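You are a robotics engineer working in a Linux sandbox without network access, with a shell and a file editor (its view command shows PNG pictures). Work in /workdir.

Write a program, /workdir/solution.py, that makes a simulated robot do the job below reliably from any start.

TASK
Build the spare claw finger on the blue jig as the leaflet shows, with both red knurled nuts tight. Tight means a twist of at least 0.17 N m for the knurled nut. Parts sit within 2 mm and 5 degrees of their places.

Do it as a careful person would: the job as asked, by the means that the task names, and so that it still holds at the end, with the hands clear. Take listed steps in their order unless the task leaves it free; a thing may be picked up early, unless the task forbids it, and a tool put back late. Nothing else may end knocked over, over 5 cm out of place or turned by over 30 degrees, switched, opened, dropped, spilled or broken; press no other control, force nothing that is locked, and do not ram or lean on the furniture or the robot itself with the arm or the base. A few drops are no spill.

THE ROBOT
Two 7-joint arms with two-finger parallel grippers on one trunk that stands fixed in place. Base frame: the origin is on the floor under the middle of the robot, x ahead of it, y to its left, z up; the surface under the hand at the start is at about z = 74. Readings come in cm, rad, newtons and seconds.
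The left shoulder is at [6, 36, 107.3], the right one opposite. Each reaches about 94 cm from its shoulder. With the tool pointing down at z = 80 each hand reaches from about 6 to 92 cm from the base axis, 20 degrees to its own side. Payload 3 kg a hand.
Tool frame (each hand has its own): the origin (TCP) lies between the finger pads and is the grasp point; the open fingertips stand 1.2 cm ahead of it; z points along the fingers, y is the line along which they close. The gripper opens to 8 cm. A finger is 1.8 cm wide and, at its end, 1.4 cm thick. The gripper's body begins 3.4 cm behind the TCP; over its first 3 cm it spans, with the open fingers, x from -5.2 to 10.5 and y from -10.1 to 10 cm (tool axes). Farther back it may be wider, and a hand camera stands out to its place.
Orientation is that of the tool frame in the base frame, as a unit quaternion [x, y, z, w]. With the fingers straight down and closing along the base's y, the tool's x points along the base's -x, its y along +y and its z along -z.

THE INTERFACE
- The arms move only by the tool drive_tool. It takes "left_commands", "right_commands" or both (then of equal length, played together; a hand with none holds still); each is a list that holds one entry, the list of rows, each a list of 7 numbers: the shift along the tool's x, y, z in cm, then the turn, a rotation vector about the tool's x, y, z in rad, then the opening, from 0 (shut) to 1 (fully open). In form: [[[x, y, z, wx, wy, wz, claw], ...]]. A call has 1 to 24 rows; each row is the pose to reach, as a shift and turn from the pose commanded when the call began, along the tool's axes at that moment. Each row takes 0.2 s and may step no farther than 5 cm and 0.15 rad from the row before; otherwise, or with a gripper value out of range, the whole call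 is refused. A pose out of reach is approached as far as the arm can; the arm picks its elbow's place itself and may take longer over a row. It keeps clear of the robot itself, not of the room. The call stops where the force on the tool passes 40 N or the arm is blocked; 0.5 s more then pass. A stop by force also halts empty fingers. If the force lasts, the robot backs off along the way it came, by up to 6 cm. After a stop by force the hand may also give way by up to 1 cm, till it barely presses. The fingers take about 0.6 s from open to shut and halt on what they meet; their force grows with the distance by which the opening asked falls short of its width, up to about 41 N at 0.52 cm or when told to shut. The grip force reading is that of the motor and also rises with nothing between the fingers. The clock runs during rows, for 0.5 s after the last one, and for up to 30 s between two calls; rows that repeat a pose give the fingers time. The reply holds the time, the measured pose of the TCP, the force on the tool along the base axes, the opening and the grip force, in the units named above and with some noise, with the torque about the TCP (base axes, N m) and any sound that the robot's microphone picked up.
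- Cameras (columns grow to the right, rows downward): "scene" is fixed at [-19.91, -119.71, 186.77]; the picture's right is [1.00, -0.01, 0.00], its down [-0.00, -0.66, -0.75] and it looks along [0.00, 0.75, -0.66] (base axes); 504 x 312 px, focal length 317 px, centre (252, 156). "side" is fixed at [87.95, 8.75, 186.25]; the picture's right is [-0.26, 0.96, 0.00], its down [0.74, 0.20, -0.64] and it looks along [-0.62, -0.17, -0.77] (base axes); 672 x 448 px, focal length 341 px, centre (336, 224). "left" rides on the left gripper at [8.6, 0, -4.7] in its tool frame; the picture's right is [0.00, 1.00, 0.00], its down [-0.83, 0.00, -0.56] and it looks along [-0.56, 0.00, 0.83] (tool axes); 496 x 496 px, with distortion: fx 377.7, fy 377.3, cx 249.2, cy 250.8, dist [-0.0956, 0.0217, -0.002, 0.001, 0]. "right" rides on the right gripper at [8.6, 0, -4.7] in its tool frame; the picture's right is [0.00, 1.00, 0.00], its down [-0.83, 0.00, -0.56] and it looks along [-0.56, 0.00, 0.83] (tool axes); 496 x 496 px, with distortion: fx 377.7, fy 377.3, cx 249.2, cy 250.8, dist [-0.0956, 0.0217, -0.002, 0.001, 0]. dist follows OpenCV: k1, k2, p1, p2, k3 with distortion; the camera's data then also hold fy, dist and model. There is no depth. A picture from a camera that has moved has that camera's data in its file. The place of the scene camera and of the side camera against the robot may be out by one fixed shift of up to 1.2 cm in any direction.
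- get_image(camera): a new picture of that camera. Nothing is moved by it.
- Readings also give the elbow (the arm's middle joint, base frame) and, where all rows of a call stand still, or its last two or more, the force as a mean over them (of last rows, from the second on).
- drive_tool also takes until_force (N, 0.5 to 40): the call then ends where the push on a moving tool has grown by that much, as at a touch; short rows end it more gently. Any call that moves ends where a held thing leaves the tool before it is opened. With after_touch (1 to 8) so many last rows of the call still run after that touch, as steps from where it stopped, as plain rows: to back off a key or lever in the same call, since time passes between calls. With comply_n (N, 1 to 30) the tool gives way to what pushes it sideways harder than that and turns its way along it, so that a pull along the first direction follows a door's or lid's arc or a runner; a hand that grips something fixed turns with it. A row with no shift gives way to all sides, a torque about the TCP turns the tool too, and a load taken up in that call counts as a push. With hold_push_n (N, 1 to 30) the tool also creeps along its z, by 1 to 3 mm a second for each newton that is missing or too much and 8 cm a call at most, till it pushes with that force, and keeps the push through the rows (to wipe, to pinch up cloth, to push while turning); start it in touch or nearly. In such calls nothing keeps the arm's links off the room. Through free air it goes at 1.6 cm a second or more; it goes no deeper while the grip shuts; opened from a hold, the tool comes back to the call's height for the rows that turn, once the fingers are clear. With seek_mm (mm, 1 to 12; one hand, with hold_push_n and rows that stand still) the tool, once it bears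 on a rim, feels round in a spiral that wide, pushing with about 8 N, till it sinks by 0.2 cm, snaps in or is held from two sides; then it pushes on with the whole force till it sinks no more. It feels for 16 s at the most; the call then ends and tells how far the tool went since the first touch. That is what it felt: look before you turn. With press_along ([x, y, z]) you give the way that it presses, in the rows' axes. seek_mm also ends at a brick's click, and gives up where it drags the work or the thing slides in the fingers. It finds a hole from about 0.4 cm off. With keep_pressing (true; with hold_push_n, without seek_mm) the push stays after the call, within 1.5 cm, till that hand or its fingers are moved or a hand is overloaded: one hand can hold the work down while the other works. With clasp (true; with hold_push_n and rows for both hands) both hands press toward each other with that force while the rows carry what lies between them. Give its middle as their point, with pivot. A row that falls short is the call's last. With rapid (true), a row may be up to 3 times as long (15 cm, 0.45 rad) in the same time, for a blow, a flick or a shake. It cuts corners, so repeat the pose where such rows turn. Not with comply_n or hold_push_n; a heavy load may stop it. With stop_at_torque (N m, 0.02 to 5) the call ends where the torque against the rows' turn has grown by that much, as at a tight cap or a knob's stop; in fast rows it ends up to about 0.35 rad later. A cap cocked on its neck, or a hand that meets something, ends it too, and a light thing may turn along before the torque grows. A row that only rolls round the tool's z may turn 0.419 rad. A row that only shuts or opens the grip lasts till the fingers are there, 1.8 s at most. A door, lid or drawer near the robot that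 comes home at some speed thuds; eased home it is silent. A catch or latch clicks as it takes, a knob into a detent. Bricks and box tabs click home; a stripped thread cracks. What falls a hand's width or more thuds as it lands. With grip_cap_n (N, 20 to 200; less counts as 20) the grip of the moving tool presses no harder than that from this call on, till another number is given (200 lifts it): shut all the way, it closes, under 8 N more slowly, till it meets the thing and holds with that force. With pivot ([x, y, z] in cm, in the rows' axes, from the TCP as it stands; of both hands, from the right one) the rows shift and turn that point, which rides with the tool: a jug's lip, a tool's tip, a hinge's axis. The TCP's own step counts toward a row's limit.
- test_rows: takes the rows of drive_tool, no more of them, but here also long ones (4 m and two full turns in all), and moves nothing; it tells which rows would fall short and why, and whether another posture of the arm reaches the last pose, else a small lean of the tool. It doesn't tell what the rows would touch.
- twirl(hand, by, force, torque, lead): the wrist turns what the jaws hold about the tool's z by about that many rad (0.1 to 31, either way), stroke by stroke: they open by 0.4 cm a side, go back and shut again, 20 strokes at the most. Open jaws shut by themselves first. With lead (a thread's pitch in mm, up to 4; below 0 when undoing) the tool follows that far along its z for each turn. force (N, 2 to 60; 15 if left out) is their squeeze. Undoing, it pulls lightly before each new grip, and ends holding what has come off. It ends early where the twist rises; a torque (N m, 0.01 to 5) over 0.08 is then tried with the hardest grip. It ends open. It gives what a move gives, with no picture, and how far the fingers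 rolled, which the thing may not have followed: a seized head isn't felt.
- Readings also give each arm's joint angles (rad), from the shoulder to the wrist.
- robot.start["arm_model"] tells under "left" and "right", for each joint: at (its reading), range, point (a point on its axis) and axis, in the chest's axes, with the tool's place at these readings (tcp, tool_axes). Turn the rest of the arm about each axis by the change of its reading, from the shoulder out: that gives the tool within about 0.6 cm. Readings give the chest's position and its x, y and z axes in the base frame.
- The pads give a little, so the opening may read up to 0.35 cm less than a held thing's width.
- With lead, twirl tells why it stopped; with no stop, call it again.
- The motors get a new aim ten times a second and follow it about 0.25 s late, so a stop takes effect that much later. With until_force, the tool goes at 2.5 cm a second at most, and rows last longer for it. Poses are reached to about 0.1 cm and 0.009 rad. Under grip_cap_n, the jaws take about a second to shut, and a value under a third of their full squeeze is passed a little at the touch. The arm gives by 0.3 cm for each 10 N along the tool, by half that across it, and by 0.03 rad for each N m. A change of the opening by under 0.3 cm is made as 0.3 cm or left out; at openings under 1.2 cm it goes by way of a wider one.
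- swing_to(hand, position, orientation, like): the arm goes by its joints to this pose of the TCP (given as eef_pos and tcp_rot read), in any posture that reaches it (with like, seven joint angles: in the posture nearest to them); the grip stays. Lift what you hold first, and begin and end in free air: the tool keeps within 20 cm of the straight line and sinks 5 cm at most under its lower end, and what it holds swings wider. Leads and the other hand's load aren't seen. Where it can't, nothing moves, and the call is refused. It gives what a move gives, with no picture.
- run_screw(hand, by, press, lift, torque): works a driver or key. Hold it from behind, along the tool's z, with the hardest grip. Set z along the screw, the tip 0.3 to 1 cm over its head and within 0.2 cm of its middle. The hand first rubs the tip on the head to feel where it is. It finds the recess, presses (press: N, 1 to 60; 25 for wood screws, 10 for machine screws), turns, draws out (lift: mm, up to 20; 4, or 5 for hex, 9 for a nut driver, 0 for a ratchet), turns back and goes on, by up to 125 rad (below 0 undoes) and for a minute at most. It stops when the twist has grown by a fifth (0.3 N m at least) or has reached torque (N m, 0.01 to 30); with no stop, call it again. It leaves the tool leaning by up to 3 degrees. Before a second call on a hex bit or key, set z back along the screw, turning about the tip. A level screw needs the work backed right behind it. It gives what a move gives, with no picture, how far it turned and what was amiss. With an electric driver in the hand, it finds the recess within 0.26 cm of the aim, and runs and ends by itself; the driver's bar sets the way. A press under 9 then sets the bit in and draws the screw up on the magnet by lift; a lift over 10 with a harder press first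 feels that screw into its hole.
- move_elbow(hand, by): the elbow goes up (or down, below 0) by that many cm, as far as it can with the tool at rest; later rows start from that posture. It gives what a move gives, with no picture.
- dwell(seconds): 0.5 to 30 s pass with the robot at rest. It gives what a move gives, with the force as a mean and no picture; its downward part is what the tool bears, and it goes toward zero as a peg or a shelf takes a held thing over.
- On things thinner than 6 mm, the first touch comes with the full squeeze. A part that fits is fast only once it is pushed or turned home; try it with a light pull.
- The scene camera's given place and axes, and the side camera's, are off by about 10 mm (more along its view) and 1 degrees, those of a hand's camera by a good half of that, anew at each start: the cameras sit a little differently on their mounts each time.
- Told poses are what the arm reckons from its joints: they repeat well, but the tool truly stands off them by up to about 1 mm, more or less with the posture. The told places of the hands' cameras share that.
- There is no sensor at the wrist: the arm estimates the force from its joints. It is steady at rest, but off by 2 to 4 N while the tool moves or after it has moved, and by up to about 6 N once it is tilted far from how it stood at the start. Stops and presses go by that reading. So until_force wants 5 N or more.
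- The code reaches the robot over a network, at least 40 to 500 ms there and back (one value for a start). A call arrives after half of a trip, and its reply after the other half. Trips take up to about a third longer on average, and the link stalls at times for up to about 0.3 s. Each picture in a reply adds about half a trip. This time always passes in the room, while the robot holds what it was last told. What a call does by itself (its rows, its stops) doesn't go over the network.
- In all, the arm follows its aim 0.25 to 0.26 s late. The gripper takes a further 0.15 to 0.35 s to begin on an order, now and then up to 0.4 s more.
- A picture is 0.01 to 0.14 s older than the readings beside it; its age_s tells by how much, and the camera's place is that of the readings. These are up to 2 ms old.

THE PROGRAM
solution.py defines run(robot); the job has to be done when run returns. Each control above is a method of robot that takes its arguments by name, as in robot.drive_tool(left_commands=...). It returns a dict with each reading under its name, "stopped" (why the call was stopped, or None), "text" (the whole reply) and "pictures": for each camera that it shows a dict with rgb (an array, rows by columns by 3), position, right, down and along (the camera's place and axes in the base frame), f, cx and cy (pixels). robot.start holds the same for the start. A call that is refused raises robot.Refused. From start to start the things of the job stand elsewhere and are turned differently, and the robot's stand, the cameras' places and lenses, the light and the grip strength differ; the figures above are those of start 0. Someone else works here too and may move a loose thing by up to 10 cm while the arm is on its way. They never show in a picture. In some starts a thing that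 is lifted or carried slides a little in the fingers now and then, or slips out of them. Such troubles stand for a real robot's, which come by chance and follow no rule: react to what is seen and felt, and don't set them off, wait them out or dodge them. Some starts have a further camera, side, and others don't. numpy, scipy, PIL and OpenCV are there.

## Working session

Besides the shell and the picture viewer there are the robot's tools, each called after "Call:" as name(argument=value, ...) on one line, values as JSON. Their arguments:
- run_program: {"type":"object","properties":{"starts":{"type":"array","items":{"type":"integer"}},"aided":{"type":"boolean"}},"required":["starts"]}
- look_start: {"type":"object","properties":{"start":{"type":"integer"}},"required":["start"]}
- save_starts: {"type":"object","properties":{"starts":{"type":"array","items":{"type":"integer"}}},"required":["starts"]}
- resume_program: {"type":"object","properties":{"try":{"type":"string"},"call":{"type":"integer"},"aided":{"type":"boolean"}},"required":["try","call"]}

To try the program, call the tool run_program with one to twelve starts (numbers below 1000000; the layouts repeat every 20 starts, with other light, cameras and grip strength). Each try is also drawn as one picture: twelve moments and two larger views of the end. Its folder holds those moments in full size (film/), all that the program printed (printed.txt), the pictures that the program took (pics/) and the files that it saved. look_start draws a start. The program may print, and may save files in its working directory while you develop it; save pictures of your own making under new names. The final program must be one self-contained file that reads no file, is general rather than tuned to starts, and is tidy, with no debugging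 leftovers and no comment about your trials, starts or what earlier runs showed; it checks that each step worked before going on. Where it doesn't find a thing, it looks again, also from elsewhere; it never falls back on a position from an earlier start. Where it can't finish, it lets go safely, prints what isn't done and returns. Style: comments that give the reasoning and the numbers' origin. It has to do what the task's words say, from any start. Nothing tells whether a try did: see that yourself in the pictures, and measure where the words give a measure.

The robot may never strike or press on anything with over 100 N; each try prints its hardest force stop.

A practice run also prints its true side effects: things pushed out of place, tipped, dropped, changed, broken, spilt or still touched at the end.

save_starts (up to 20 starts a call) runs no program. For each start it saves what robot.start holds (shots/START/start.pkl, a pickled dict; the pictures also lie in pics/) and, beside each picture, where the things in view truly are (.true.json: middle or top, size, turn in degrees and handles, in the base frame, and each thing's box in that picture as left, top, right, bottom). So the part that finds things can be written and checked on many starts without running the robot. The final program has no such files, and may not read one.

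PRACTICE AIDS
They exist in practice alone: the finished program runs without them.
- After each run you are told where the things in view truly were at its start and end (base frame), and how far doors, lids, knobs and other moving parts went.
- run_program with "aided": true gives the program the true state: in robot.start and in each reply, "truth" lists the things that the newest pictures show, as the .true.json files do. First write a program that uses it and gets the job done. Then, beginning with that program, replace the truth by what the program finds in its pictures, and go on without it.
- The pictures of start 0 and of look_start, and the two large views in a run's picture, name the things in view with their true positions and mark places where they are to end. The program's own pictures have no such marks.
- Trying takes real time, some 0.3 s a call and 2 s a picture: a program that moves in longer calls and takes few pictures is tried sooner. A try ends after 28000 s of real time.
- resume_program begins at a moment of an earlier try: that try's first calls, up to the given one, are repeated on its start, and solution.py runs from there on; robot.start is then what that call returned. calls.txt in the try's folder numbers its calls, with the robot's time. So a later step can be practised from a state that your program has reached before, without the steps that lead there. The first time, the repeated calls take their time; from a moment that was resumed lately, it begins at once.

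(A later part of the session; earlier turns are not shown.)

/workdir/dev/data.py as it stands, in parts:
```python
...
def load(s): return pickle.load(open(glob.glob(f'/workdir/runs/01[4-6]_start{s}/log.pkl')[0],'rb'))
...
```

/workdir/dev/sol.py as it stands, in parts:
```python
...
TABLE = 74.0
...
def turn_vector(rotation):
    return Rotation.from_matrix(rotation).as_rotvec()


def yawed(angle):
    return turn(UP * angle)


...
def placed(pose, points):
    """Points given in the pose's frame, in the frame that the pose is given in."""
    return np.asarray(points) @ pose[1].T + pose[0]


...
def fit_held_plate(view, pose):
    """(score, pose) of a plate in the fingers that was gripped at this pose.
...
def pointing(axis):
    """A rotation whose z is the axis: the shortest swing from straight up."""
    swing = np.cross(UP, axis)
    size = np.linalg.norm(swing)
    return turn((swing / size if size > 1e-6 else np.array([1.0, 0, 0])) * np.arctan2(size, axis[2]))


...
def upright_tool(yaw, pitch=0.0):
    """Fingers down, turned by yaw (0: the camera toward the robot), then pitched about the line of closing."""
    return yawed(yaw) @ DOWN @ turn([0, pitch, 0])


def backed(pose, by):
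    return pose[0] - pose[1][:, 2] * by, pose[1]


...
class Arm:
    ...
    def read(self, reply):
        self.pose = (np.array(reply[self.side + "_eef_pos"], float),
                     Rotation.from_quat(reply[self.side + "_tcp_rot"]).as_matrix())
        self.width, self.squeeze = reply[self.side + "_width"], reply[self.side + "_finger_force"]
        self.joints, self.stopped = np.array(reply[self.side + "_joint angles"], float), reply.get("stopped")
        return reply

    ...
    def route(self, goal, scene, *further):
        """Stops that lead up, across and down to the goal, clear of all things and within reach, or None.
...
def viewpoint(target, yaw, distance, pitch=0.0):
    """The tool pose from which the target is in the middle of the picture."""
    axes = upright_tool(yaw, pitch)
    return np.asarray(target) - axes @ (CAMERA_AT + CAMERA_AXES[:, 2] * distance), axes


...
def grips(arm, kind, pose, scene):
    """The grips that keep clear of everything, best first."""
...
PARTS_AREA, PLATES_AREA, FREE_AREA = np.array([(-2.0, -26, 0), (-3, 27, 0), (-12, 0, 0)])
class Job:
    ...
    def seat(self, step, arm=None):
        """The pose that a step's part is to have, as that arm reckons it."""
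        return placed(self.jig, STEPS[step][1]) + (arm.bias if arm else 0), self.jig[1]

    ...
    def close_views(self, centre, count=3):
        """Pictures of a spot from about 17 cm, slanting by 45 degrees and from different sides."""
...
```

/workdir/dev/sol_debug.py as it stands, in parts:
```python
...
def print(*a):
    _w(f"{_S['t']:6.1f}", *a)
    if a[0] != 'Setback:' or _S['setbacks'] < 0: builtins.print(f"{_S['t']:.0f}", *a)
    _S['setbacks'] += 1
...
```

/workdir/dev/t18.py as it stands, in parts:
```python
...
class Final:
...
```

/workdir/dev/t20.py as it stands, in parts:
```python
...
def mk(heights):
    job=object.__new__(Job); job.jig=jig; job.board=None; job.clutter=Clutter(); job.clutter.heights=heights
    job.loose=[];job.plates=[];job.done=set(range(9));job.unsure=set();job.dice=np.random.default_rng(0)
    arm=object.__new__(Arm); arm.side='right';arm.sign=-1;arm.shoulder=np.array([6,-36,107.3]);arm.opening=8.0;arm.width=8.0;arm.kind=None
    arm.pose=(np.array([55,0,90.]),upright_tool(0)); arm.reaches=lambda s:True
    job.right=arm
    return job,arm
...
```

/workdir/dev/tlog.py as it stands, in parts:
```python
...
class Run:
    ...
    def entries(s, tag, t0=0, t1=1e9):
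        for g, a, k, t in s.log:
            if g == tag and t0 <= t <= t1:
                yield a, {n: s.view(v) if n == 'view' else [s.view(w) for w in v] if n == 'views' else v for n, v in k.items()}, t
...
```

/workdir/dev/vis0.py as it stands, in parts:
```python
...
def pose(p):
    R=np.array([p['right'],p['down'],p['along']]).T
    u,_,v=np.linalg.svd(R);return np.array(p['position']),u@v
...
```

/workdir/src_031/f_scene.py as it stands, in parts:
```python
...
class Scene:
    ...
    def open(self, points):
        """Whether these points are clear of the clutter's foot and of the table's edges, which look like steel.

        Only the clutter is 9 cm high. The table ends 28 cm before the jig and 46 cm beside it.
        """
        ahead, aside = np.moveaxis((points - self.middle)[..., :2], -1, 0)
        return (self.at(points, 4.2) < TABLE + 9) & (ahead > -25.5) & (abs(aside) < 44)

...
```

View /workdir/dev/a.png

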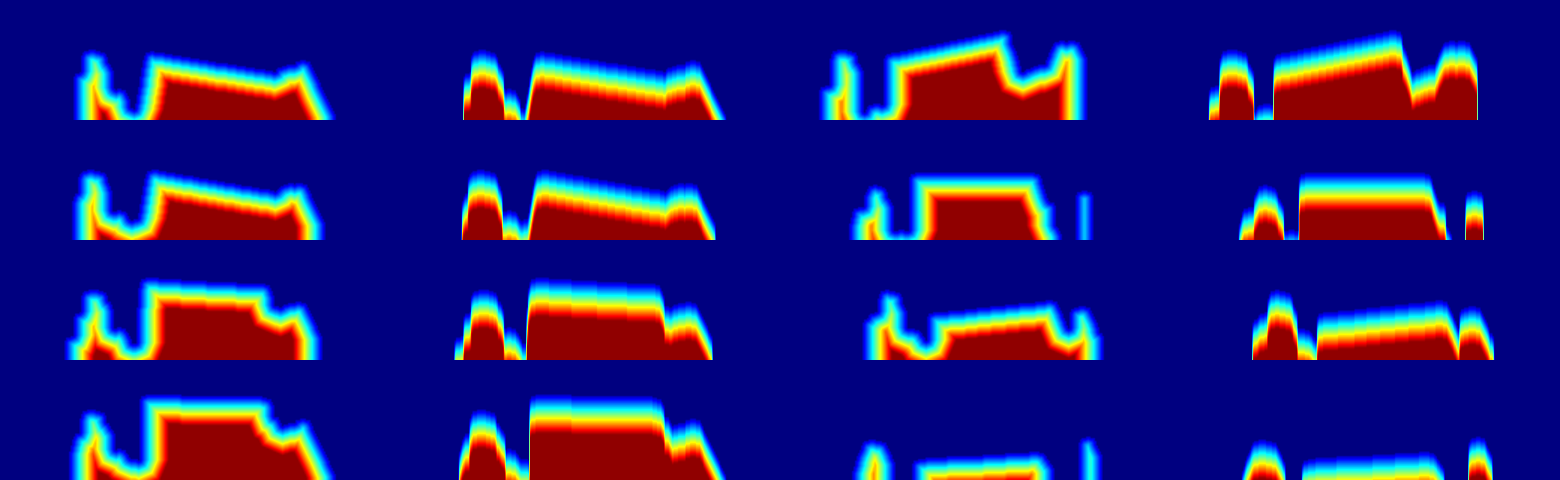

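```bash
cd /workdir/dev; cat > t31.py <<'EOF'
exec(open('t20.py').read().split("F=Final")[0])
sol.trace_log=lambda *a,**k:None
N={'hex bolt':'bolt','black spacer':'spacer','pivot bushing':'bushing','grip roller':'roller','knurled nut':'nut'}
for st in range(112+int(sys.argv[1]),132,2):
    jig,new,old,ALL=pickle.load(open(f'cl_{st}.pkl','rb')); res=[]
    for h in (old,new):
        job,arm=mk(h); job.done=set(); B=[t for t in ALL if t['name']=='bolt board'][0]; job.board=(np.r_[B['centre'][:2],TABLE],yawed(np.radians(B['yaw']+90)))
        left=mk(h)[1]; left.side='left'; left.sign=1; left.shoulder=np.array([6,36,107.3]); left.pose=(np.array([50,30,98.]),upright_tool(-1.5))
        scene=job.scene(); r={}
        def count(a,poses):
            n=0; a.opening=8.0; keep=a.pose
            for p in poses:
                if a.route(p,scene): n+=1; a.pose=p
            a.pose=keep; return n
        r['survey']=[count(arm,[viewpoint(jig[0]+area,np.radians(y+d),dist,p) for y,dist,p in ((110, 31, -0.1), (50, 34, 0.45), (0, 32, 0.1), (-55, 32, 0.1))]) for area in (PARTS_AREA, (-7, -3, 0), PARTS_AREA + (-8, -10, 0), PARTS_AREA + (6, -6, 0), (-5, 18, 0)) for d in (0,28,-25)]
        r['plates']=[count(left,[viewpoint(jig[0]+area,np.radians(y),32,p) for y,p in ((0, 0.2), (-90, 0.4))]) for area in (PLATES_AREA, (-5, 8, 0), PLATES_AREA + (-6, 12, 0))]
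        r['cal']=[count(a,[viewpoint(jig[0]+(*aside,1),a.sign*np.radians(y),d,p) for y,p,d,aside in ((0, 0, 25, (0, 0)), (50, 0, 22, (0, 0)), (-70, 0.35, 24, (0, 3)), (-130, 0, 22, (0, -3)))]) for a in (left,arm)]
        job.views_from=lambda a,poses:[1]*count(a,list(poses)) or [None]
        parts={tuple(t['centre']):t for t in ALL if t['name'] in N}
        r['close']=[sum(v is not None for v in job.close_views(np.array(c))) for c in parts]
        r['seat']=[sum(v is not None for v in job.close_views(job.seat(s)[0],2)) for s in (0,1,5,6)]
        g=[]
        for c,t in parts.items():
            if c[0]<jig[0][0]+3: continue
            ax=np.eye(3) if t['tilt']<5 else pointing(np.array([np.sin(np.radians(t['tilt']))*np.cos(np.radians(t['yaw'])),np.sin(np.radians(t['tilt']))*np.sin(np.radians(t['yaw'])),np.cos(np.radians(t['tilt']))]))
            ok='-'
            for _,gr in zip(range(25),grips(arm,N[t['name']],(np.array(c),ax),scene)):
                arm.opening=gr.opening
                if arm.route(backed(gr.tool,3.5),scene,gr.tool): ok=gr.then[:5]; break
            g.append(ok)
        r['grip']=g; res.append(r)
    print(st,{k:(res[0][k],res[1][k]) for k in res[0] if res[0][k]!=res[1][k]},flush=True)
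EOF
time (python t31.py 0 > o0.txt & python t31.py 1 > o1.txt; wait); cat o0.txt o1.txt
```

```text
112 {}
114 {}
116 {}
118 {'close': ([3, 3, 2, 3], [3, 2, 2, 3])}
120 {}
122 {}
124 {}
126 {}
128 {}
130 {}
113 {}
115 {}
117 {}
119 {}
121 {}
123 {}
125 {}
127 {}
129 {'close': ([3, 3, 3, 3, 3, 3, 3, 2], [3, 3, 3, 3, 3, 3, 3, 3])}
131 {}
real	0m25.611s
user	0m48.617s
sys	0m0.195s
```

```bash
cd /workdir/dev; cat build.sh; ./build.sh f; python lint.py; awk 'length>120' ../solution.py; ./build.sh d - 3000; tail -60 ../solution.py
```

```text
#!/bin/bash
# build.sh [d [RESUME [LIMIT]]]
cat /workdir/src/[a-z]_*.py > /workdir/dev/sol.py
cat /workdir/dev/sol.py /workdir/dev/debug_tail.py > /workdir/dev/sol_debug.py
if [ "$1" = d ]; then
  cp /workdir/dev/sol_debug.py /workdir/solution.py
  [ -n "$2" ] && [ "$2" != - ] && sed -i "s#^RESUME = None#RESUME = '/workdir/runs/$2.pkl'#" /workdir/solution.py
  [ -n "$3" ] && sed -i "s#^LIMIT = .*#LIMIT = $3#" /workdir/solution.py
fi
if [ "$1" = f ]; then grep -v "^ *trace_\(log\|round\)(" /workdir/dev/sol.py > /workdir/solution.py; fi
exit 0
    if _S['t'] > LIMIT + _S.get('t0', 0): raise SystemExit
    _w(f"{_S['t']:6.1f} == call {_S['calls']} done {len(job.done)} {sorted(job.unsure)}", job.left.joints.round(1), job.right.joints.round(1))
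    d = {k: v for k, v in job.__dict__.items() if k not in ('robot', 'left', 'right', 'clutter')}
    arms = [{k: v for k, v in a.__dict__.items() if k != 'robot'} for a in (job.left, job.right)]
    pickle.dump((d, arms, {k: v.astype(np.float16) if k == 'heights' and v is not None else v for k, v in job.clutter.__dict__.items()}, _S['calls']), open(f"state_{_S['calls']}.pkl", 'wb'))
_look = Arm.look
def _logged_look(self):
    v = _look(self); v.id = len(_S['views'])
    _S['views'].append(dict({k: x for k, x in v.__dict__.items() if k not in ('rgb', 'maps')}, call=_S['calls'], side=self.side, truth=_S['truth']))
    return v
Arm.look = _logged_look
_follow = Arm.follow
def _stress_follow(self, stops, stride=4.0, **options):
    if STRESS and self.kind and not options and stride == 4.0:
        rng = _S.setdefault('rng', np.random.default_rng(int(abs(self.joints.sum()) * 1e4)))
        poses = self.path(stops, stride)
        if len(poses) > 6 and _S.get('drops', 0) < STRESS and rng.random() < 0.3:
            _S['drops'] = _S.get('drops', 0) + 1
            poses = poses[:int(len(poses) * rng.uniform(0.5, 1.0))]
            for first in range(0, len(poses), 24): self.drive(self.steps(poses[first:first + 24]))
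            _w(f"{_S['t']:6.1f} STRESS drop", self.kind, self.side, self.pose[0])
            self.set_fingers(self.width + 0.8); self.set_fingers(0)
            return False
    return _follow(self, stops, stride, **options)
Arm.follow = _stress_follow
class _Spy:
    def __init__(s, r): s.r = r; s.start = r.start; s.Refused = r.Refused
    def __getattr__(s, n):
        def call(**k):
            _S['calls'] += 1
            try: r = getattr(s.r, n)(**k)
            except s.r.Refused as e: _w('   XX refused', n, str(e)[:200]); raise
            _S['t'] = r.get('t', _S['t'])
            if n == 'get_image': _S['truth'] = r.get('truth', [])
            if n == 'drive_tool' and (r['stopped'] and not any(x in k for x in ('until_force', 'stop_at_torque', 'seek_mm')) or 'out of reach' in r['text'] or 'left the tool' in r['text']):
                _w(f"{_S['t']:6.1f}    !!", [l[:160] for l in r['text'].split('\n') if not l.startswith(('left_', 'right_', 'chest', 't:')) and 'joints allow' not in l])
            snd = [l for l in r['text'].split('\n') if 'sound' in l or 'microphone' in l or 'heard' in l]
            if snd: _w('   ~~', snd)
            if n == 'test_rows' and 'short' in r['text']: _w('   ??', r['text'][:130].replace('\n', ' '))
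            return r
        return call
def run(robot):
    _S['file'] = open('log.txt', 'w')
    if RESUME:
        d, arms, cl, _S['calls'] = pickle.load(open(RESUME, 'rb'))
        robot.start = dict(robot.dwell(seconds=0.5), arm_model={'left': {'range': 0}, 'right': {'range': 0}}); _S['calls'] += 1; _S['t0'] = _S['t'] = robot.start['t']
    job = Job(_Spy(robot))
    if RESUME:
        job.__dict__.update(d); job.clutter.__dict__.update(cl); job.clutter.heights = job.clutter.heights.astype(np.float32)
        for a, x in zip((job.left, job.right), arms): a.__dict__.update(x); a.read(robot.start)
    try:
        job.run()
        if RECHECK and len(job.done) == 10:
            arm = job.right; arm.opening = 3.2
            arm.travel(raised(job.nut_grip(8, 0), 2.5), job.scene()); arm.feel(job.nut_grip(8, 0), 0.25)
            arm.set_fingers(3.2, grip_cap_n=200)
            builtins.print('recheck', arm.twirl(3, 0.17)); arm.go(raised(arm.pose, 3.5), stride=0.7); job.park(arm)
    except SystemExit: builtins.print('cut at', sorted(job.done))
    finally:
        pickle.dump((_S['log'], _S['views']), open('log.pkl', 'wb')); _w('cpu', round(time.process_time()), 'MB', resource.getrusage(0).ru_maxrss // 1024)
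```

```bash
cd /workdir; grep -n "^STRESS\|^RECHECK\|^LIMIT\|^RESUME" solution.py
```

```text
2058:RESUME = None
2059:LIMIT = 3000
2060:RECHECK = False
2061:STRESS = 0
```

Call:
run_program(starts=[129,130,128], aided=true)

```text
start 129: the program ran to its end; ended at 1400 s after 586 calls; force stops 0; side effects: none; picture: runs/042_start129/film.png
truly, at the start (base frame, cm): hex bolt middle [59.0, -19.7, 77.1], turned 103.0 degrees; finger plate middle [49.2, 34.4, 76.3], turned -103.0 degrees; black spacer middle [42.9, -24.4, 75.0], turned 60.0 degrees; finger plate middle [57.3, 32.4, 76.3], turned -103.0 degrees; black spacer middle [51.0, -26.2, 76.1], turned -87.0 degrees; pivot bushing middle [46.6, -22.6, 76.5], turned -121.0 degrees; grip roller middle [49.3, -17.8, 76.4], turned 45.0 degrees; knurled nut middle [65.5, -22.5, 75.0], turned 26.0 degrees; knurled nut middle [65.8, -7.8, 75.1], turned 117.0 degrees; claw finger leaflet middle [82.0, 4.4, 87.3], turned -90.0 degrees; finger jig middle [58.5, 7.0, 75.2], turned -90.0 degrees; plate board middle [53.2, 33.0, 75.0], turned -103.0 degrees; bolt board middle [55.5, -17.5, 75.1], turned -90.0 degrees; team t-shirt middle [83.5, 45.8, 76.6], its own corners (two of the hem, then the upper outer ends) [[89.0, 48.1, 74.6], [86.4, 43.4, 74.2], [82.6, 49.2, 74.1], [83.7, 31.2, 74.7]], the middle of its top edge [79.5, 42.0, 74.2], 20% lying open; towel middle [86.2, -26.3, 76.4], its own corners [[91.3, -27.2, 74.1], [94.1, -19.0, 76.4], [90.7, -19.7, 76.6], [75.8, -32.6, 74.1]], 22% lying open
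truly, at the end (base frame, cm): finger plate middle [57.8, 7.1, 76.6], turned -89.0 degrees; black spacer middle [59.2, 12.4, 77.8], turned 56.0 degrees; finger plate middle [57.8, 7.1, 79.0], turned -89.0 degrees; black spacer middle [59.2, -0.8, 77.8], turned -82.0 degrees; pivot bushing middle [56.4, 15.2, 77.8], turned -124.0 degrees; grip roller middle [56.8, -0.2, 77.8], turned 40.0 degrees; knurled nut middle [59.2, -0.8, 79.9], turned 23.0 degrees; knurled nut middle [59.3, 12.5, 79.9], turned 51.0 degrees; folded team t-shirt middle [54.0, 62.7, 77.1], turned -89.0 degrees; plate board middle [53.2, 33.0, 75.0], turned -103.0 degrees; folded team t-shirt middle [54.8, 63.2, 75.0], turned -91.0 degrees; bolt board middle [55.5, -17.5, 75.1], turned -90.0 degrees
1400 The finger is built and both nuts are tight.

start 130: the program ran to its end; ended at 1547 s after 828 calls; force stops 0; side effects: none; picture: runs/042_start130/film.png
truly, at the start (base frame, cm): hex bolt middle [58.5, -17.4, 77.1], turned -166.0 degrees; finger plate middle [54.4, 33.6, 76.3], turned -68.0 degrees; black spacer middle [53.0, -27.3, 75.0], turned -107.0 degrees; hex bolt middle [64.7, -19.0, 77.1], turned -56.0 degrees; finger plate middle [62.2, 36.8, 76.3], turned -68.0 degrees; black spacer middle [52.8, -31.9, 75.0], turned -152.0 degrees; pivot bushing middle [44.7, -13.7, 74.8], turned 92.0 degrees; grip roller middle [44.6, -18.5, 75.1], turned 91.0 degrees; knurled nut middle [50.2, -17.3, 75.8], turned -92.0 degrees; bolt board middle [56.0, -17.6, 75.1], turned -92.0 degrees; finger jig middle [58.5, 7.0, 75.2], turned -90.0 degrees; plate board middle [58.5, 34.8, 75.0], turned -68.0 degrees; towel middle [86.2, -26.3, 76.4], its own corners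 [[91.3, -27.1, 74.1], [94.2, -19.0, 76.4], [90.7, -19.7, 76.6], [75.8, -32.6, 74.1]], 22% lying open
truly, at the end (base frame, cm): finger plate middle [57.9, 7.3, 79.0], turned -90.0 degrees; black spacer middle [59.4, 12.6, 77.8], turned -48.0 degrees; finger plate middle [57.9, 7.3, 76.6], turned -90.0 degrees; black spacer middle [59.2, -0.7, 77.8], turned -154.0 degrees; pivot bushing middle [56.6, 15.4, 77.8], turned -81.0 degrees; grip roller middle [56.8, 0.0, 77.8], turned 12.0 degrees; knurled nut middle [59.4, 12.6, 79.9], turned -92.0 degrees; knurled nut middle [59.2, -0.7, 79.9], turned -125.0 degrees; folded team t-shirt middle [53.9, 62.7, 77.1], turned -89.0 degrees; folded team t-shirt middle [54.8, 63.2, 75.0], turned -91.0 degrees; plate board middle [58.5, 34.8, 75.0], turned -68.0 degrees; bolt board middle [56.0, -17.6, 75.1], turned -92.0 degrees
1547 The finger is built and both nuts are tight.

start 128: the program ran to its end; ended at 1774 s after 988 calls; force stops 0; side effects: none; picture: runs/042_start128/film.png
truly, at the start (base frame, cm): hex bolt middle [59.0, 1.7, 77.1], turned 74.0 degrees; finger plate middle [50.0, 45.1, 76.3], turned -89.0 degrees; black spacer middle [48.5, -13.3, 76.1], turned -122.0 degrees; hex bolt middle [48.2, -4.0, 77.1], turned -77.0 degrees; finger plate middle [58.4, 45.2, 76.3], turned -89.0 degrees; black spacer middle [58.1, -21.6, 75.0], turned -2.0 degrees; pivot bushing middle [44.1, -3.7, 76.5], turned 146.0 degrees; grip roller middle [55.3, -6.7, 76.4], turned 107.0 degrees; knurled nut middle [41.0, 0.9, 75.0], turned -104.0 degrees; knurled nut middle [48.5, 4.6, 74.7], turned 39.0 degrees; bolt board middle [52.2, -6.8, 75.1], turned -81.0 degrees; finger jig middle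 [53.5, 17.0, 75.2], turned -90.0 degrees; plate board middle [54.3, 44.8, 75.0], turned -89.0 degrees; towel middle [81.2, -16.3, 76.4], its own corners [[86.3, -17.1, 74.1], [89.2, -9.0, 76.4], [85.7, -9.7, 76.6], [70.8, -22.6, 74.1]], 22% lying open; claw finger leaflet middle [82.2, 17.3, 87.3], turned -105.0 degrees
truly, at the end (base frame, cm): finger plate middle [53.0, 17.4, 79.0], turned -90.0 degrees; black spacer middle [54.3, 9.4, 77.8], turned -124.0 degrees; finger plate middle [53.0, 17.4, 76.6], turned -90.0 degrees; black spacer middle [54.5, 22.7, 77.8], turned -12.0 degrees; pivot bushing middle [51.7, 25.5, 77.8], turned 135.0 degrees; grip roller middle [51.9, 10.1, 77.8], turned 102.0 degrees; knurled nut middle [54.3, 9.4, 79.9], turned -114.0 degrees; knurled nut middle [54.5, 22.7, 79.9], turned 136.0 degrees; folded team t-shirt middle [49.0, 72.9, 77.1], turned -89.0 degrees; plate board middle [54.2, 44.8, 75.0], turned -89.0 degrees; folded team t-shirt middle [49.8, 73.2, 75.0], turned -92.0 degrees; bolt board middle [52.2, -6.8, 75.1], turned -81.0 degrees; team t-shirt middle [78.5, 55.8, 76.6], its own corners (two of the hem, then the upper outer ends) [[84.0, 58.1, 74.6], [81.4, 53.5, 74.2], [77.6, 59.2, 74.1], [78.6, 41.2, 74.7]], the middle of its top edge [74.5, 52.0, 74.2], 20% lying open
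1774 The finger is built and both nuts are tight.
```

```bash
cd /workdir/runs; for s in 129 130 128; do echo "== $s"; grep -E "Setback|drag|inspect plate|!!|XX|~~|hand over" 042_start$s/log.txt | cut -c1-190; done; echo; grep -A45 "inspect plate" 042_start128/log.txt | grep -E "inspect plate|touch|sits plate|jig " | cut -c1-150 | head -70
```

```text
== 129
 559.6    !! ['stopped in row 7 (right hand): the held thing left the tool; the commanded pose is now the measured one']
 559.6 Setback: the right hand did not get where it was sent (stopped in row 7 (right hand): the held thing left the tool; the commanded pose is now the measured one)
 996.8 hand over: 0.05 0.95 82.25 [0.01 0.99 0.14] 
   XX refused swing_to it found no way there; nothing moved
   XX refused swing_to it found no way there; nothing moved
   XX refused swing_to it found no way there; nothing moved
== 130
 208.6 Setback: the spacer has been moved
 348.7 hand over: 0.04 1.31 45.00 [0.   0.7  0.72] 
 439.8    !! ['stopped in row 4 (right hand): the held thing left the tool; the commanded pose is now the measured one']
 439.8 Setback: the right hand did not get where it was sent (stopped in row 4 (right hand): the held thing left the tool; the commanded pose is now the measured one)
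 532.2 hand over: 0.10 1.32 45.32 [-0.    0.71  0.7 ] 
 546.6    !! ['heard: thud', 'stopped in row 14 (left hand): the held thing left the tool; the commanded pose is now the measured one']
   ~~ ['heard: thud']
 546.6 Setback: the left hand did not get where it was sent (stopped in row 14 (left hand): the held thing left the tool; the commanded pose is now the measured one)
 659.0    !! ['stopped in row 4 (right hand): the held thing left the tool; the commanded pose is now the measured one']
 659.0 Setback: the right hand did not get where it was sent (stopped in row 4 (right hand): the held thing left the tool; the commanded pose is now the measured one)
 746.1 hand over: 0.05 1.28 45.00 [0.   0.68 0.73] 
1190.1 hand over: 0.06 0.95 89.51 [0. 1. 0.] 
== 128
 255.3 Setback: the spacer is not where it was seen
 538.1 Setback: the plate does not go over the bolts
 613.5 Setback: the plate does not go over the bolts
 694.0 Setback: the plate does not go over the bolts
 700.3    !! ['stopped in row 12 (left hand): the held thing left the tool; the commanded pose is now the measured one']
 700.3 Setback: the left hand did not get where it was sent (stopped in row 12 (left hand): the held thing left the tool; the commanded pose is now the measured one)
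 761.3 Setback: the plate has been moved
 762.6    !! ['stops so far: 1', "stopped in row 1 (left hand): the arm was blocked (arm near the robot's body); the commanded pose is now the measured one"]
 800.0    !! ['stops so far: 1', 'stopped in row 8 (left hand): the held thing left the tool; the commanded pose is now the measured one']
 800.0 Setback: the left hand did not get where it was sent (stopped in row 8 (left hand): the held thing left the tool; the commanded pose is now the measured one)
 832.2 drag: plate [ 1.38 -0.15  0.12] [-0.71 -0.71  0.  ] 0.00 [-0.02 -0.05  0.42] 
 836.6 Setback: the fingers cannot get round the plate
 867.1 drag: plate [ 1.38 -0.22  0.11] [-0.71 -0.71  0.  ] 15.00 [ 0.04 -0.05  0.32] 
 871.4 Setback: the fingers cannot get round the plate
 907.4 drag: plate [ 1.37 -0.27 -0.05] [-0.87 -0.5   0.  ] 60.00 [-0.05 -0.02  0.1 ] 
 911.9 Setback: the fingers cannot get round the plate
 945.5 drag: plate [ 1.37 -0.28 -0.05] [-0. -1.  0.] 0.00 [-0.01 -0.04  0.1 ] 
 950.1 Setback: the fingers cannot get round the plate
1108.0 Setback: the plate does not go over the bolts
1516.7 hand over: 0.09 0.95 90.06 [0.01 1.   0.  ] 
```

```bash
cd /workdir/runs; awk '$1>440 && $1<705 || $1>1000 && $1<1200' 042_start128/log.txt | grep -v "==" | cut -c1-170 | head -120; cd ../dev; cat > t32.py <<'EOF'
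from tlog import *
r=Run('042_start128')
for a,k,t in r.entries('inspect'):
    if a[0]!='plate': continue
    v=k['view']; held=k['held']; pose = placed(v.tool, held[0]), v.tool[1] @ held[1]
    sc,now=fit_held_plate(v,pose)
    T=[x for x in v.truth if x['name']=='finger plate']; tr=min(T,key=lambda x:np.linalg.norm(x['centre']-pose[0]))
    c=placed(now,(-0.5,0.4,-0.2)); yaw=np.degrees(np.arctan2(now[1][1,0],now[1][0,0]))-90
    print(round(t),'err',c-tr['centre'],'yaw %.1f'%yaw,tr['yaw'],tr['tilt'],[(x['centre'],x['tilt']) for x in v.truth if x['name']=='hex bolt'],[(x['centre'],x['yaw']) for x in v.truth if 'jig' in x['name']])
EOF
python t32.py
```

```text
 442.0 touch: [-0.03  0.02  0.03] 
 452.0 jig: [ 0.   -0.05] 0.02 False 
 452.0 sits: bushing 0.77 [0.   0.07 0.01] 0.82 | TRUE [-0.01 -0.02 -0.  ] y148 t0
 466.7 plate: 0.93 [50.62 44.77 76.51] z[0. 0. 1.] x0 
 468.8 plate: 0.96 [50.62 44.76 76.49] z[ 0. -0.  1.] x0 
 474.5 at grip: 0.04 [-0.01  0.02 -0.03] 
 480.7 inspect: plate 0.78 [ 0.6  -1.25 -0.08] [-0.04  0.03  0.11] [0.44 0.73 0.24] | TRUE [ 0.06 -0.06  0.01] y-89 t0
 487.4 touch: [0.01 0.02 0.8 ] 
 494.5 touch: [-0.01  0.    0.52] 
 501.6 touch: [ 0.01 -0.01  0.48] 
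 503.6 inspect: plate 0.82 [ 0.56 -1.22  0.04] [-0.01  0.02  0.06] [ 0.53 -1.27  0.29] | TRUE [ 0.07 -0.11 -0.08] y-89 t5
 513.1 touch: [0.03 0.03 0.43] 
 520.1 touch: [0.04 0.   0.38] 
 522.2 inspect: plate 0.85 [ 0.55 -1.2   0.1 ] [-0.    0.01  0.02] [ 0.59 -1.23  0.15] | TRUE [ 0.07 -0.12 -0.18] y-89 t5
 531.0 touch: [ 0.02 -0.04  0.38] 
 538.1 touch: [ 0.02 -0.01  0.35] 
 538.1 Setback: the plate does not go over the bolts
 543.5 inspect: plate 0.87 [ 0.55 -1.19  0.12] [ 0.05  0.01 -0.19] [ 0.23 -3.59 -0.04] | TRUE [ 0.05 -0.13 -0.17] y-89 t4
 553.0 plate: 0.93 [50.55 44.81 76.49] z[0. 0. 1.] x0 
 555.1 plate: 0.92 [50.54 44.8  76.51] z[ 0. -0.  1.] x0 
 560.8 at grip: 0.05 [ 0.05 -0.    0.  ] 
 566.9 inspect: plate 0.78 [ 0.6  -1.31 -0.02] [-0.05  0.06  0.11] [0.5  0.69 0.37] | TRUE [-0.04  0.02  0.07] y-89 t0
 574.2 touch: [ 0.   -0.13  0.54] 
 581.2 touch: [0.02 0.07 0.5 ] 
 583.2 inspect: plate 0.85 [ 0.56 -1.25  0.09] [-0.01  0.04  0.07] [ 0.27 -1.02  0.29] | TRUE [-0.01  0.   -0.01] y-89 t4
 590.6 touch: [ 0.02 -0.    0.43] 
 597.5 touch: [ 0.02 -0.02  0.41] 
 599.4 inspect: plate 0.83 [ 0.55 -1.22  0.16] [-0.    0.02  0.04] [ 0.29 -1.05  0.17] | TRUE [ 0.09 -0.03 -0.18] y-89 t4
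 606.5 touch: [0.06 0.   0.38] 
 613.5 touch: [ 0.01 -0.04  0.38] 
 613.5 Setback: the plate does not go over the bolts
 623.8 inspect: plate 0.87 [ 0.54 -1.2   0.2 ] [ 0.05  0.01 -0.2 ] [ 0.26 -3.85  0.07] | TRUE [ 0.01 -0.05 -0.21] y-90 t4
 633.1 plate: 0.93 [50.62 44.83 76.48] z[0. 0. 1.] x-0 
 635.3 plate: 0.90 [50.59 44.83 76.5 ] z[ 0. -0.  1.] x-0 
 639.0 at grip: 0.06 [0.02 0.05 0.02] 
 645.4 inspect: plate 0.79 [ 0.56 -1.27 -0.03] [-0.04  0.04  0.1 ] [0.49 0.62 0.24] | TRUE [0.02 0.02 0.03] y-89 t0
 654.7 touch: [ 0.03 -0.06  0.55] 
 661.6 touch: [0.01 0.02 0.49] 
 663.5 inspect: plate 0.86 [ 0.52 -1.23  0.07] [-0.01  0.02  0.05] [ 0.28 -1.2   0.3 ] | TRUE [ 0.01 -0.04 -0.08] y-89 t4
 670.6 touch: [-0.02 -0.04  0.44] 
 677.5 touch: [-0.03  0.03  0.44] 
 679.5 inspect: plate 0.85 [ 0.51 -1.21  0.12] [-0.    0.01  0.04] [ 0.1  -1.08  0.18] | TRUE [ 0.02 -0.09 -0.16] y-89 t4
 687.0 touch: [ 0.03 -0.04  0.4 ] 
 694.0 touch: [0.04 0.   0.38] 
 694.0 Setback: the plate does not go over the bolts
 700.3    !! ['stopped in row 12 (left hand): the held thing left the tool; the commanded pose is now the measured one']
 700.3 Setback: the left hand did not get where it was sent (stopped in row 12 (left hand): the held thing left the tool; the commanded pose is now the measured one)
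1012.0 jig: [-0.03  0.05] 1.25 True 
1012.0 sits: spacer 0.67 [ 0.   -0.02 -0.17] 3.56 | TRUE [-0.05 -0.11 -0.01] y-123 t0
1018.4 jig: [ 0.17 -0.04] 0.07 True 
1018.4 sits: spacer 0.70 [ 0.02  0.07 -0.14] 3.31 | TRUE [-0.02  0.03 -0.01] y-12 t0
1025.3 jig: [-0.19  0.08] -0.05 True 
1025.3 sits: roller 0.68 [-0.06  0.04 -0.08] 2.69 | TRUE [-0.02 -0.02 -0.01] y101 t0
1032.8 jig: [ 0.24 -0.04] 0.02 True 
1032.8 sits: bushing 0.76 [-0.03  0.09  0.02] 1.66 | TRUE [-0.02  0.02 -0.  ] y141 t0
1041.4 swing: right [ 0.17 -0.37  0.19  2.72  0.09  0.8  -1.29] (np.float64(0.09607909914255233), np.float64(0.002828852427532503)) 
1044.1 plate: 0.94 [50.71 44.89 76.52] z[0. 0. 1.] x-0 
1046.9 plate: 0.95 [50.7  44.89 76.5 ] z[0. 0. 1.] x-0 
1052.7 at grip: 0.05 [ 0.02 -0.02 -0.04] 
1059.6 inspect: plate 0.84 [ 0.62 -1.25 -0.05] [0.21 0.03 0.49] [0.22 0.97 0.48] | TRUE [ 0.26 -0.08  0.24] y-90 t1
1067.4 touch: [0.02 0.   0.39] 
1074.2 touch: [0.06 0.03 0.38] 
1076.2 inspect: plate 0.86 [ 0.83 -1.22  0.44] [0.01 0.02 0.  ] [ 0.24 -1.27  0.24] | TRUE [ 0.1  -0.12 -0.14] y-90 t4
1083.1 touch: [-0.01 -0.02  0.4 ] 
1090.0 touch: [ 0.02 -0.02  0.39] 
1092.0 inspect: plate 0.87 [ 0.84 -1.2   0.44] [0.   0.01 0.02] [ 0.06 -0.97  0.12] | TRUE [ 0.06 -0.07 -0.17] y-89 t4
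1101.1 touch: [ 0.03 -0.02  0.38] 
1108.0 touch: [ 0.04 -0.01  0.36] 
1108.0 Setback: the plate does not go over the bolts
1113.0 inspect: plate 0.87 [ 0.84 -1.19  0.45] [ 0.04  0.01 -0.17] [ 0.37 -3.74 -0.03] | TRUE [ 0.02 -0.1  -0.19] y-90 t5
1122.8 plate: 0.93 [50.94 44.93 76.48] z[0. 0. 1.] x0 
1124.9 plate: 0.91 [50.93 44.91 76.51] z[ 0. -0.  1.] x1 
1130.6 at grip: 0.07 [-0.04 -0.04  0.03] 
1136.8 inspect: plate 0.78 [ 0.68 -1.25 -0.01] [-0.06  0.03  0.25] [0.36 1.77 0.3 ] | TRUE [-0.   -0.05  0.05] y-90 t0
1144.2 touch: [-0.04 -0.01  0.49] 
1151.3 touch: [ 0.06 -0.01  0.37] 
1153.2 inspect: plate 0.85 [ 0.62 -1.22  0.24] [ 0.01  0.02 -0.  ] [ 0.37 -1.2   0.34] | TRUE [ 0.06 -0.09 -0.21] y-90 t4
1162.7 touch: [-0.01  0.04  0.4 ] 
1169.6 touch: [ 0.02 -0.01  0.37] 
1171.5 inspect: plate 0.85 [ 0.63 -1.2   0.24] [ 0.01  0.01 -0.  ] [ 0.39 -1.16  0.14] | TRUE [ 0.05 -0.09 -0.23] y-90 t5
1180.0 touch: [-0.03 -0.   -0.15] 
1190.3 jig: [-0.14 -0.03] -1.32 True 
1190.3 sits: plate 0.61 [ 0.01 -0.04 -0.06] 0.24 | TRUE [-0.14 -0.02 -0.01] y-90 t0
207 err [ 0.03 -0.05 -0.02] yaw -89.9 -90.0 0 [([54.5, 22.7, 78.0], 0), ([54.3, 9.4, 78.0], 0)] [([53.5, 17.0, 75.2], -90.0)]
481 err [ 0.09 -0.09 -0.1 ] yaw -89.5 -89.0 0 [([54.5, 22.8, 78.0], 0), ([54.3, 9.5, 78.0], 1)] [([53.5, 17.0, 75.2], -90.0)]
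504 err [ 0.13 -0.08 -0.14] yaw -89.6 -89.0 5 [([54.5, 22.7, 78.0], 0), ([54.3, 9.4, 78.0], 0)] [([53.5, 17.0, 75.2], -90.0)]
522 err [ 0.14 -0.07 -0.2 ] yaw -89.5 -89.0 5 [([54.5, 22.7, 78.0], 0), ([54.3, 9.4, 78.0], 0)] [([53.5, 17.0, 75.2], -90.0)]
544 err [ 0.15 -0.   -0.  ] yaw -89.6 -89.0 4 [([54.5, 22.7, 78.0], 0)] [([53.5, 17.0, 75.2], -90.0)]
567 err [ 0.04 -0.   -0.03] yaw -89.4 -89.0 0 [([54.5, 22.7, 78.0], 0), ([54.3, 9.4, 78.0], 0)] [([53.5, 17.0, 75.2], -90.0)]
583 err [ 0.04  0.   -0.09] yaw -89.7 -89.0 4 [([54.5, 22.7, 78.0], 0), ([54.3, 9.4, 78.0], 0)] [([53.5, 17.0, 75.2], -90.0)]
599 err [ 0.05 -0.1  -0.22] yaw -89.2 -89.0 4 [([54.5, 22.7, 78.0], 0), ([54.3, 9.4, 78.0], 0)] [([53.5, 17.0, 75.2], -90.0)]
624 err [ 0.06  0.02 -0.03] yaw -90.2 -90.0 4 [([54.5, 22.7, 78.0], 0)] [([53.5, 17.0, 75.2], -90.0)]
645 err [ 0.02 -0.06 -0.06] yaw -89.4 -89.0 0 [([54.5, 22.7, 78.0], 0), ([54.3, 9.4, 78.0], 0)] [([53.5, 17.0, 75.2], -90.0)]
664 err [ 0.07 -0.02 -0.14] yaw -89.6 -89.0 4 [([54.5, 22.7, 78.0], 0), ([54.3, 9.4, 78.0], 0)] [([53.5, 17.0, 75.2], -90.0)]
680 err [ 0.11 -0.02 -0.2 ] yaw -89.3 -89.0 4 [([54.5, 22.7, 78.0], 0), ([54.3, 9.4, 78.0], 0)] [([53.5, 17.0, 75.2], -90.0)]
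797 err [0.02 0.02 1.71] yaw -88.3 -89.0 38 [([54.5, 22.7, 78.0], 0), ([54.3, 9.4, 78.0], 0)] [([53.5, 17.0, 75.2], -90.0)]
983 err [ 0.1  0.  -0. ] yaw -90.4 -90.0 0 [([54.5, 22.7, 78.0], 0)] [([53.5, 17.0, 75.2], -90.0)]
1060 err [ 0.12 -0.04 -0.24] yaw -89.9 -90.0 1 [([54.5, 22.7, 78.0], 0), ([54.3, 9.4, 78.0], 0)] [([53.5, 17.0, 75.2], -90.0)]
1076 err [ 0.14 -0.09 -0.15] yaw -89.8 -90.0 4 [([54.5, 22.7, 78.0], 0), ([54.3, 9.4, 78.0], 0)] [([53.5, 17.0, 75.2], -90.0)]
1092 err [ 0.08 -0.05 -0.2 ] yaw -89.3 -89.0 4 [([54.5, 22.7, 78.0], 0), ([54.3, 9.4, 78.0], 0)] [([53.5, 17.0, 75.2], -90.0)]
1113 err [ 0.11  0.01 -0.04] yaw -90.1 -90.0 5 [([54.5, 22.7, 78.0], 0)] [([53.5, 17.0, 75.2], -90.0)]
1137 err [ 0.08 -0.05 -0.18] yaw -89.9 -90.0 0 [([54.5, 22.7, 78.0], 0), ([54.3, 9.4, 78.0], 0)] [([53.5, 17.0, 75.2], -90.0)]
1153 err [ 0.12 -0.06 -0.21] yaw -89.9 -90.0 4 [([54.5, 22.7, 78.0], 0), ([54.3, 9.4, 78.0], 0)] [([53.5, 17.0, 75.2], -90.0)]
1172 err [ 0.1  -0.05 -0.23] yaw -89.9 -90.0 5 [([54.5, 22.7, 78.0], 0), ([54.3, 9.4, 78.0], 0)] [([53.5, 17.0, 75.2], -90.0)]
```

```bash
cd /workdir/dev; grep -E " jig:|audit" ../runs/042_start128/log.txt | cut -c1-100 | head -30; cat > t33.py <<'EOF'
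from t18 import *
for d in sorted(glob.glob('/workdir/runs/0*_start*')):
    run=d.split('/')[-1]; st=int(run.split('start')[1])
    if not 112<=st<=131 or st%2!=int(sys.argv[1]): continue
    F=Final(run); L,R=F.jig['left'],F.jig['right']
    n=open(d+'/printed.txt').read().count('does not go over')
    print(run,'yaw L %.2f R %.2f'%tuple(np.degrees(turn_vector(j[1])[2]) for j in (L,R)),L[0]-R[0],'mount L',np.degrees(F.mount['left'][3:]),'misses',n,flush=True)
EOF
python t33.py 0 > o0.txt & python t33.py 1 > o1.txt; wait; cat o0.txt o1.txt
```

```text
  82.4 jig: [0.01 0.02] -0.06 False 
  97.0 jig: [-0.01 -0.  ] -0.01 False 
 117.5 jig: [-0.03 -0.03] 0.01 False 
 143.2 jig: [0.13 0.  ] -0.10 True 
 158.4 jig: [0.01 0.  ] 0.02 False 
 179.8 jig: [ 0.02 -0.05] 0.07 False 
 240.5 jig: [-0.1   0.01] -1.20 True 
 293.8 jig: [-0.    0.03] 1.20 True 
 314.3 jig: [-0.05 -0.04] 0.08 False 
 342.2 jig: [ 0.13 -0.05] 0.04 True 
 362.5 jig: [ 0.03 -0.04] 0.02 False 
 388.6 jig: [-0.17  0.12] -0.05 True 
 405.4 jig: [-0.   -0.07] 0.01 False 
 434.7 jig: [0.22 0.02] 0.04 True 
 452.0 jig: [ 0.   -0.05] 0.02 False 
 709.8 jig: [-0.17 -0.1 ] -1.28 True 
 709.8 audit: 
 721.9 jig: [-0.03  0.04] 1.23 True 
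 728.4 jig: [ 0.17 -0.02] 0.11 True 
 734.9 jig: [-0.18  0.06] -0.12 True 
 741.6 jig: [ 0.22 -0.06] 0.08 True 
 816.4 jig: [-0.18 -0.03] -1.31 True 
 816.4 audit: 
 849.8 jig: [-0.   -0.02] 0.00 False 
 849.8 audit: 
 887.2 jig: [-0.02  0.01] -0.04 False 
 887.2 audit: 
 928.0 jig: [0.01 0.  ] 0.01 False 
 928.0 audit: 
 965.9 jig: [ 0.   -0.02] 0.04 False 
038_start112 yaw L 0.15 R -0.00 [-0.03  0.02  0.  ] mount L [0.02 0.35 0.24] misses 0
038_start114 yaw L -0.08 R 0.16 [-0.01  0.02  0.01] mount L [ 0.2  -0.21 -0.14] misses 0
038_start116 yaw L 0.11 R 0.04 [-0.02  0.04  0.01] mount L [-0.82  0.19 -0.04] misses 0
038_start118 yaw L 0.05 R -0.11 [-0.   -0.    0.01] mount L [-0.09  0.03 -0.06] misses 0
038_start120 yaw L -0.01 R -0.37 [0.01 0.08 0.  ] mount L [-0.16  0.1   0.36] misses 0
038_start122 yaw L 0.01 R 0.01 [-0.04 -0.02  0.  ] mount L [0.05 0.48 0.04] misses 0
041_start124 yaw L 0.26 R -0.32 [-0.    0.02  0.01] mount L [ 0.36 -0.16  0.23] misses 1
041_start126 yaw L 0.38 R 0.12 [0.03 0.05 0.02] mount L [ 0.08 -0.08 -0.19] misses 0
041_start128 yaw L -0.15 R 0.12 [ 0.09 -0.05  0.  ] mount L [ 0.34  0.18 -0.14] misses 3
041_start130 yaw L 0.39 R -0.25 [-0.    0.07 -0.  ] mount L [-0.23  0.04 -0.03] misses 1
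042_start128 yaw L -0.35 R 0.13 [ 0.11 -0.06  0.  ] mount L [0.34 0.06 0.05] misses 0
042_start130 yaw L 0.35 R -0.38 [-0.02  0.07 -0.01] mount L [-0.23  0.02 -0.  ] misses 0
038_start113 yaw L 0.07 R -0.04 [-0.05 -0.01 -0.01] mount L [-0.09  0.29 -0.16] misses 0
038_start115 yaw L 0.35 R -0.24 [0.03 0.   0.01] mount L [-0.05  0.07 -0.05] misses 0
038_start117 yaw L -0.14 R -0.06 [-0.1   0.06  0.01] mount L [-0.39  0.18 -0.4 ] misses 0
038_start119 yaw L 0.13 R -0.16 [ 0.04 -0.    0.  ] mount L [ 0.01 -0.04  0.05] misses 0
038_start121 yaw L 0.28 R -0.15 [-0.05 -0.02  0.01] mount L [-0.05  0.51 -0.14] misses 0
038_start123 yaw L -0.11 R -0.30 [0.01 0.02 0.01] mount L [ 0.29  0.32 -0.03] misses 0
041_start125 yaw L 0.41 R -0.08 [ 0.02  0.07 -0.  ] mount L [0.   0.34 0.22] misses 0
041_start127 yaw L 0.07 R -0.17 [ 0.01 -0.04  0.  ] mount L [-0.01 -0.27 -0.05] misses 1
041_start129 yaw L 0.05 R -0.32 [-0.01  0.02  0.01] mount L [-0.07  0.1  -0.27] misses 0
041_start131 yaw L 0.35 R 0.03 [0.01 0.02 0.  ] mount L [-0.04 -0.37  0.1 ] misses 0
042_start129 yaw L 0.03 R -0.31 [-0.02  0.    0.01] mount L [-0.06  0.09 -0.24] misses 0
```

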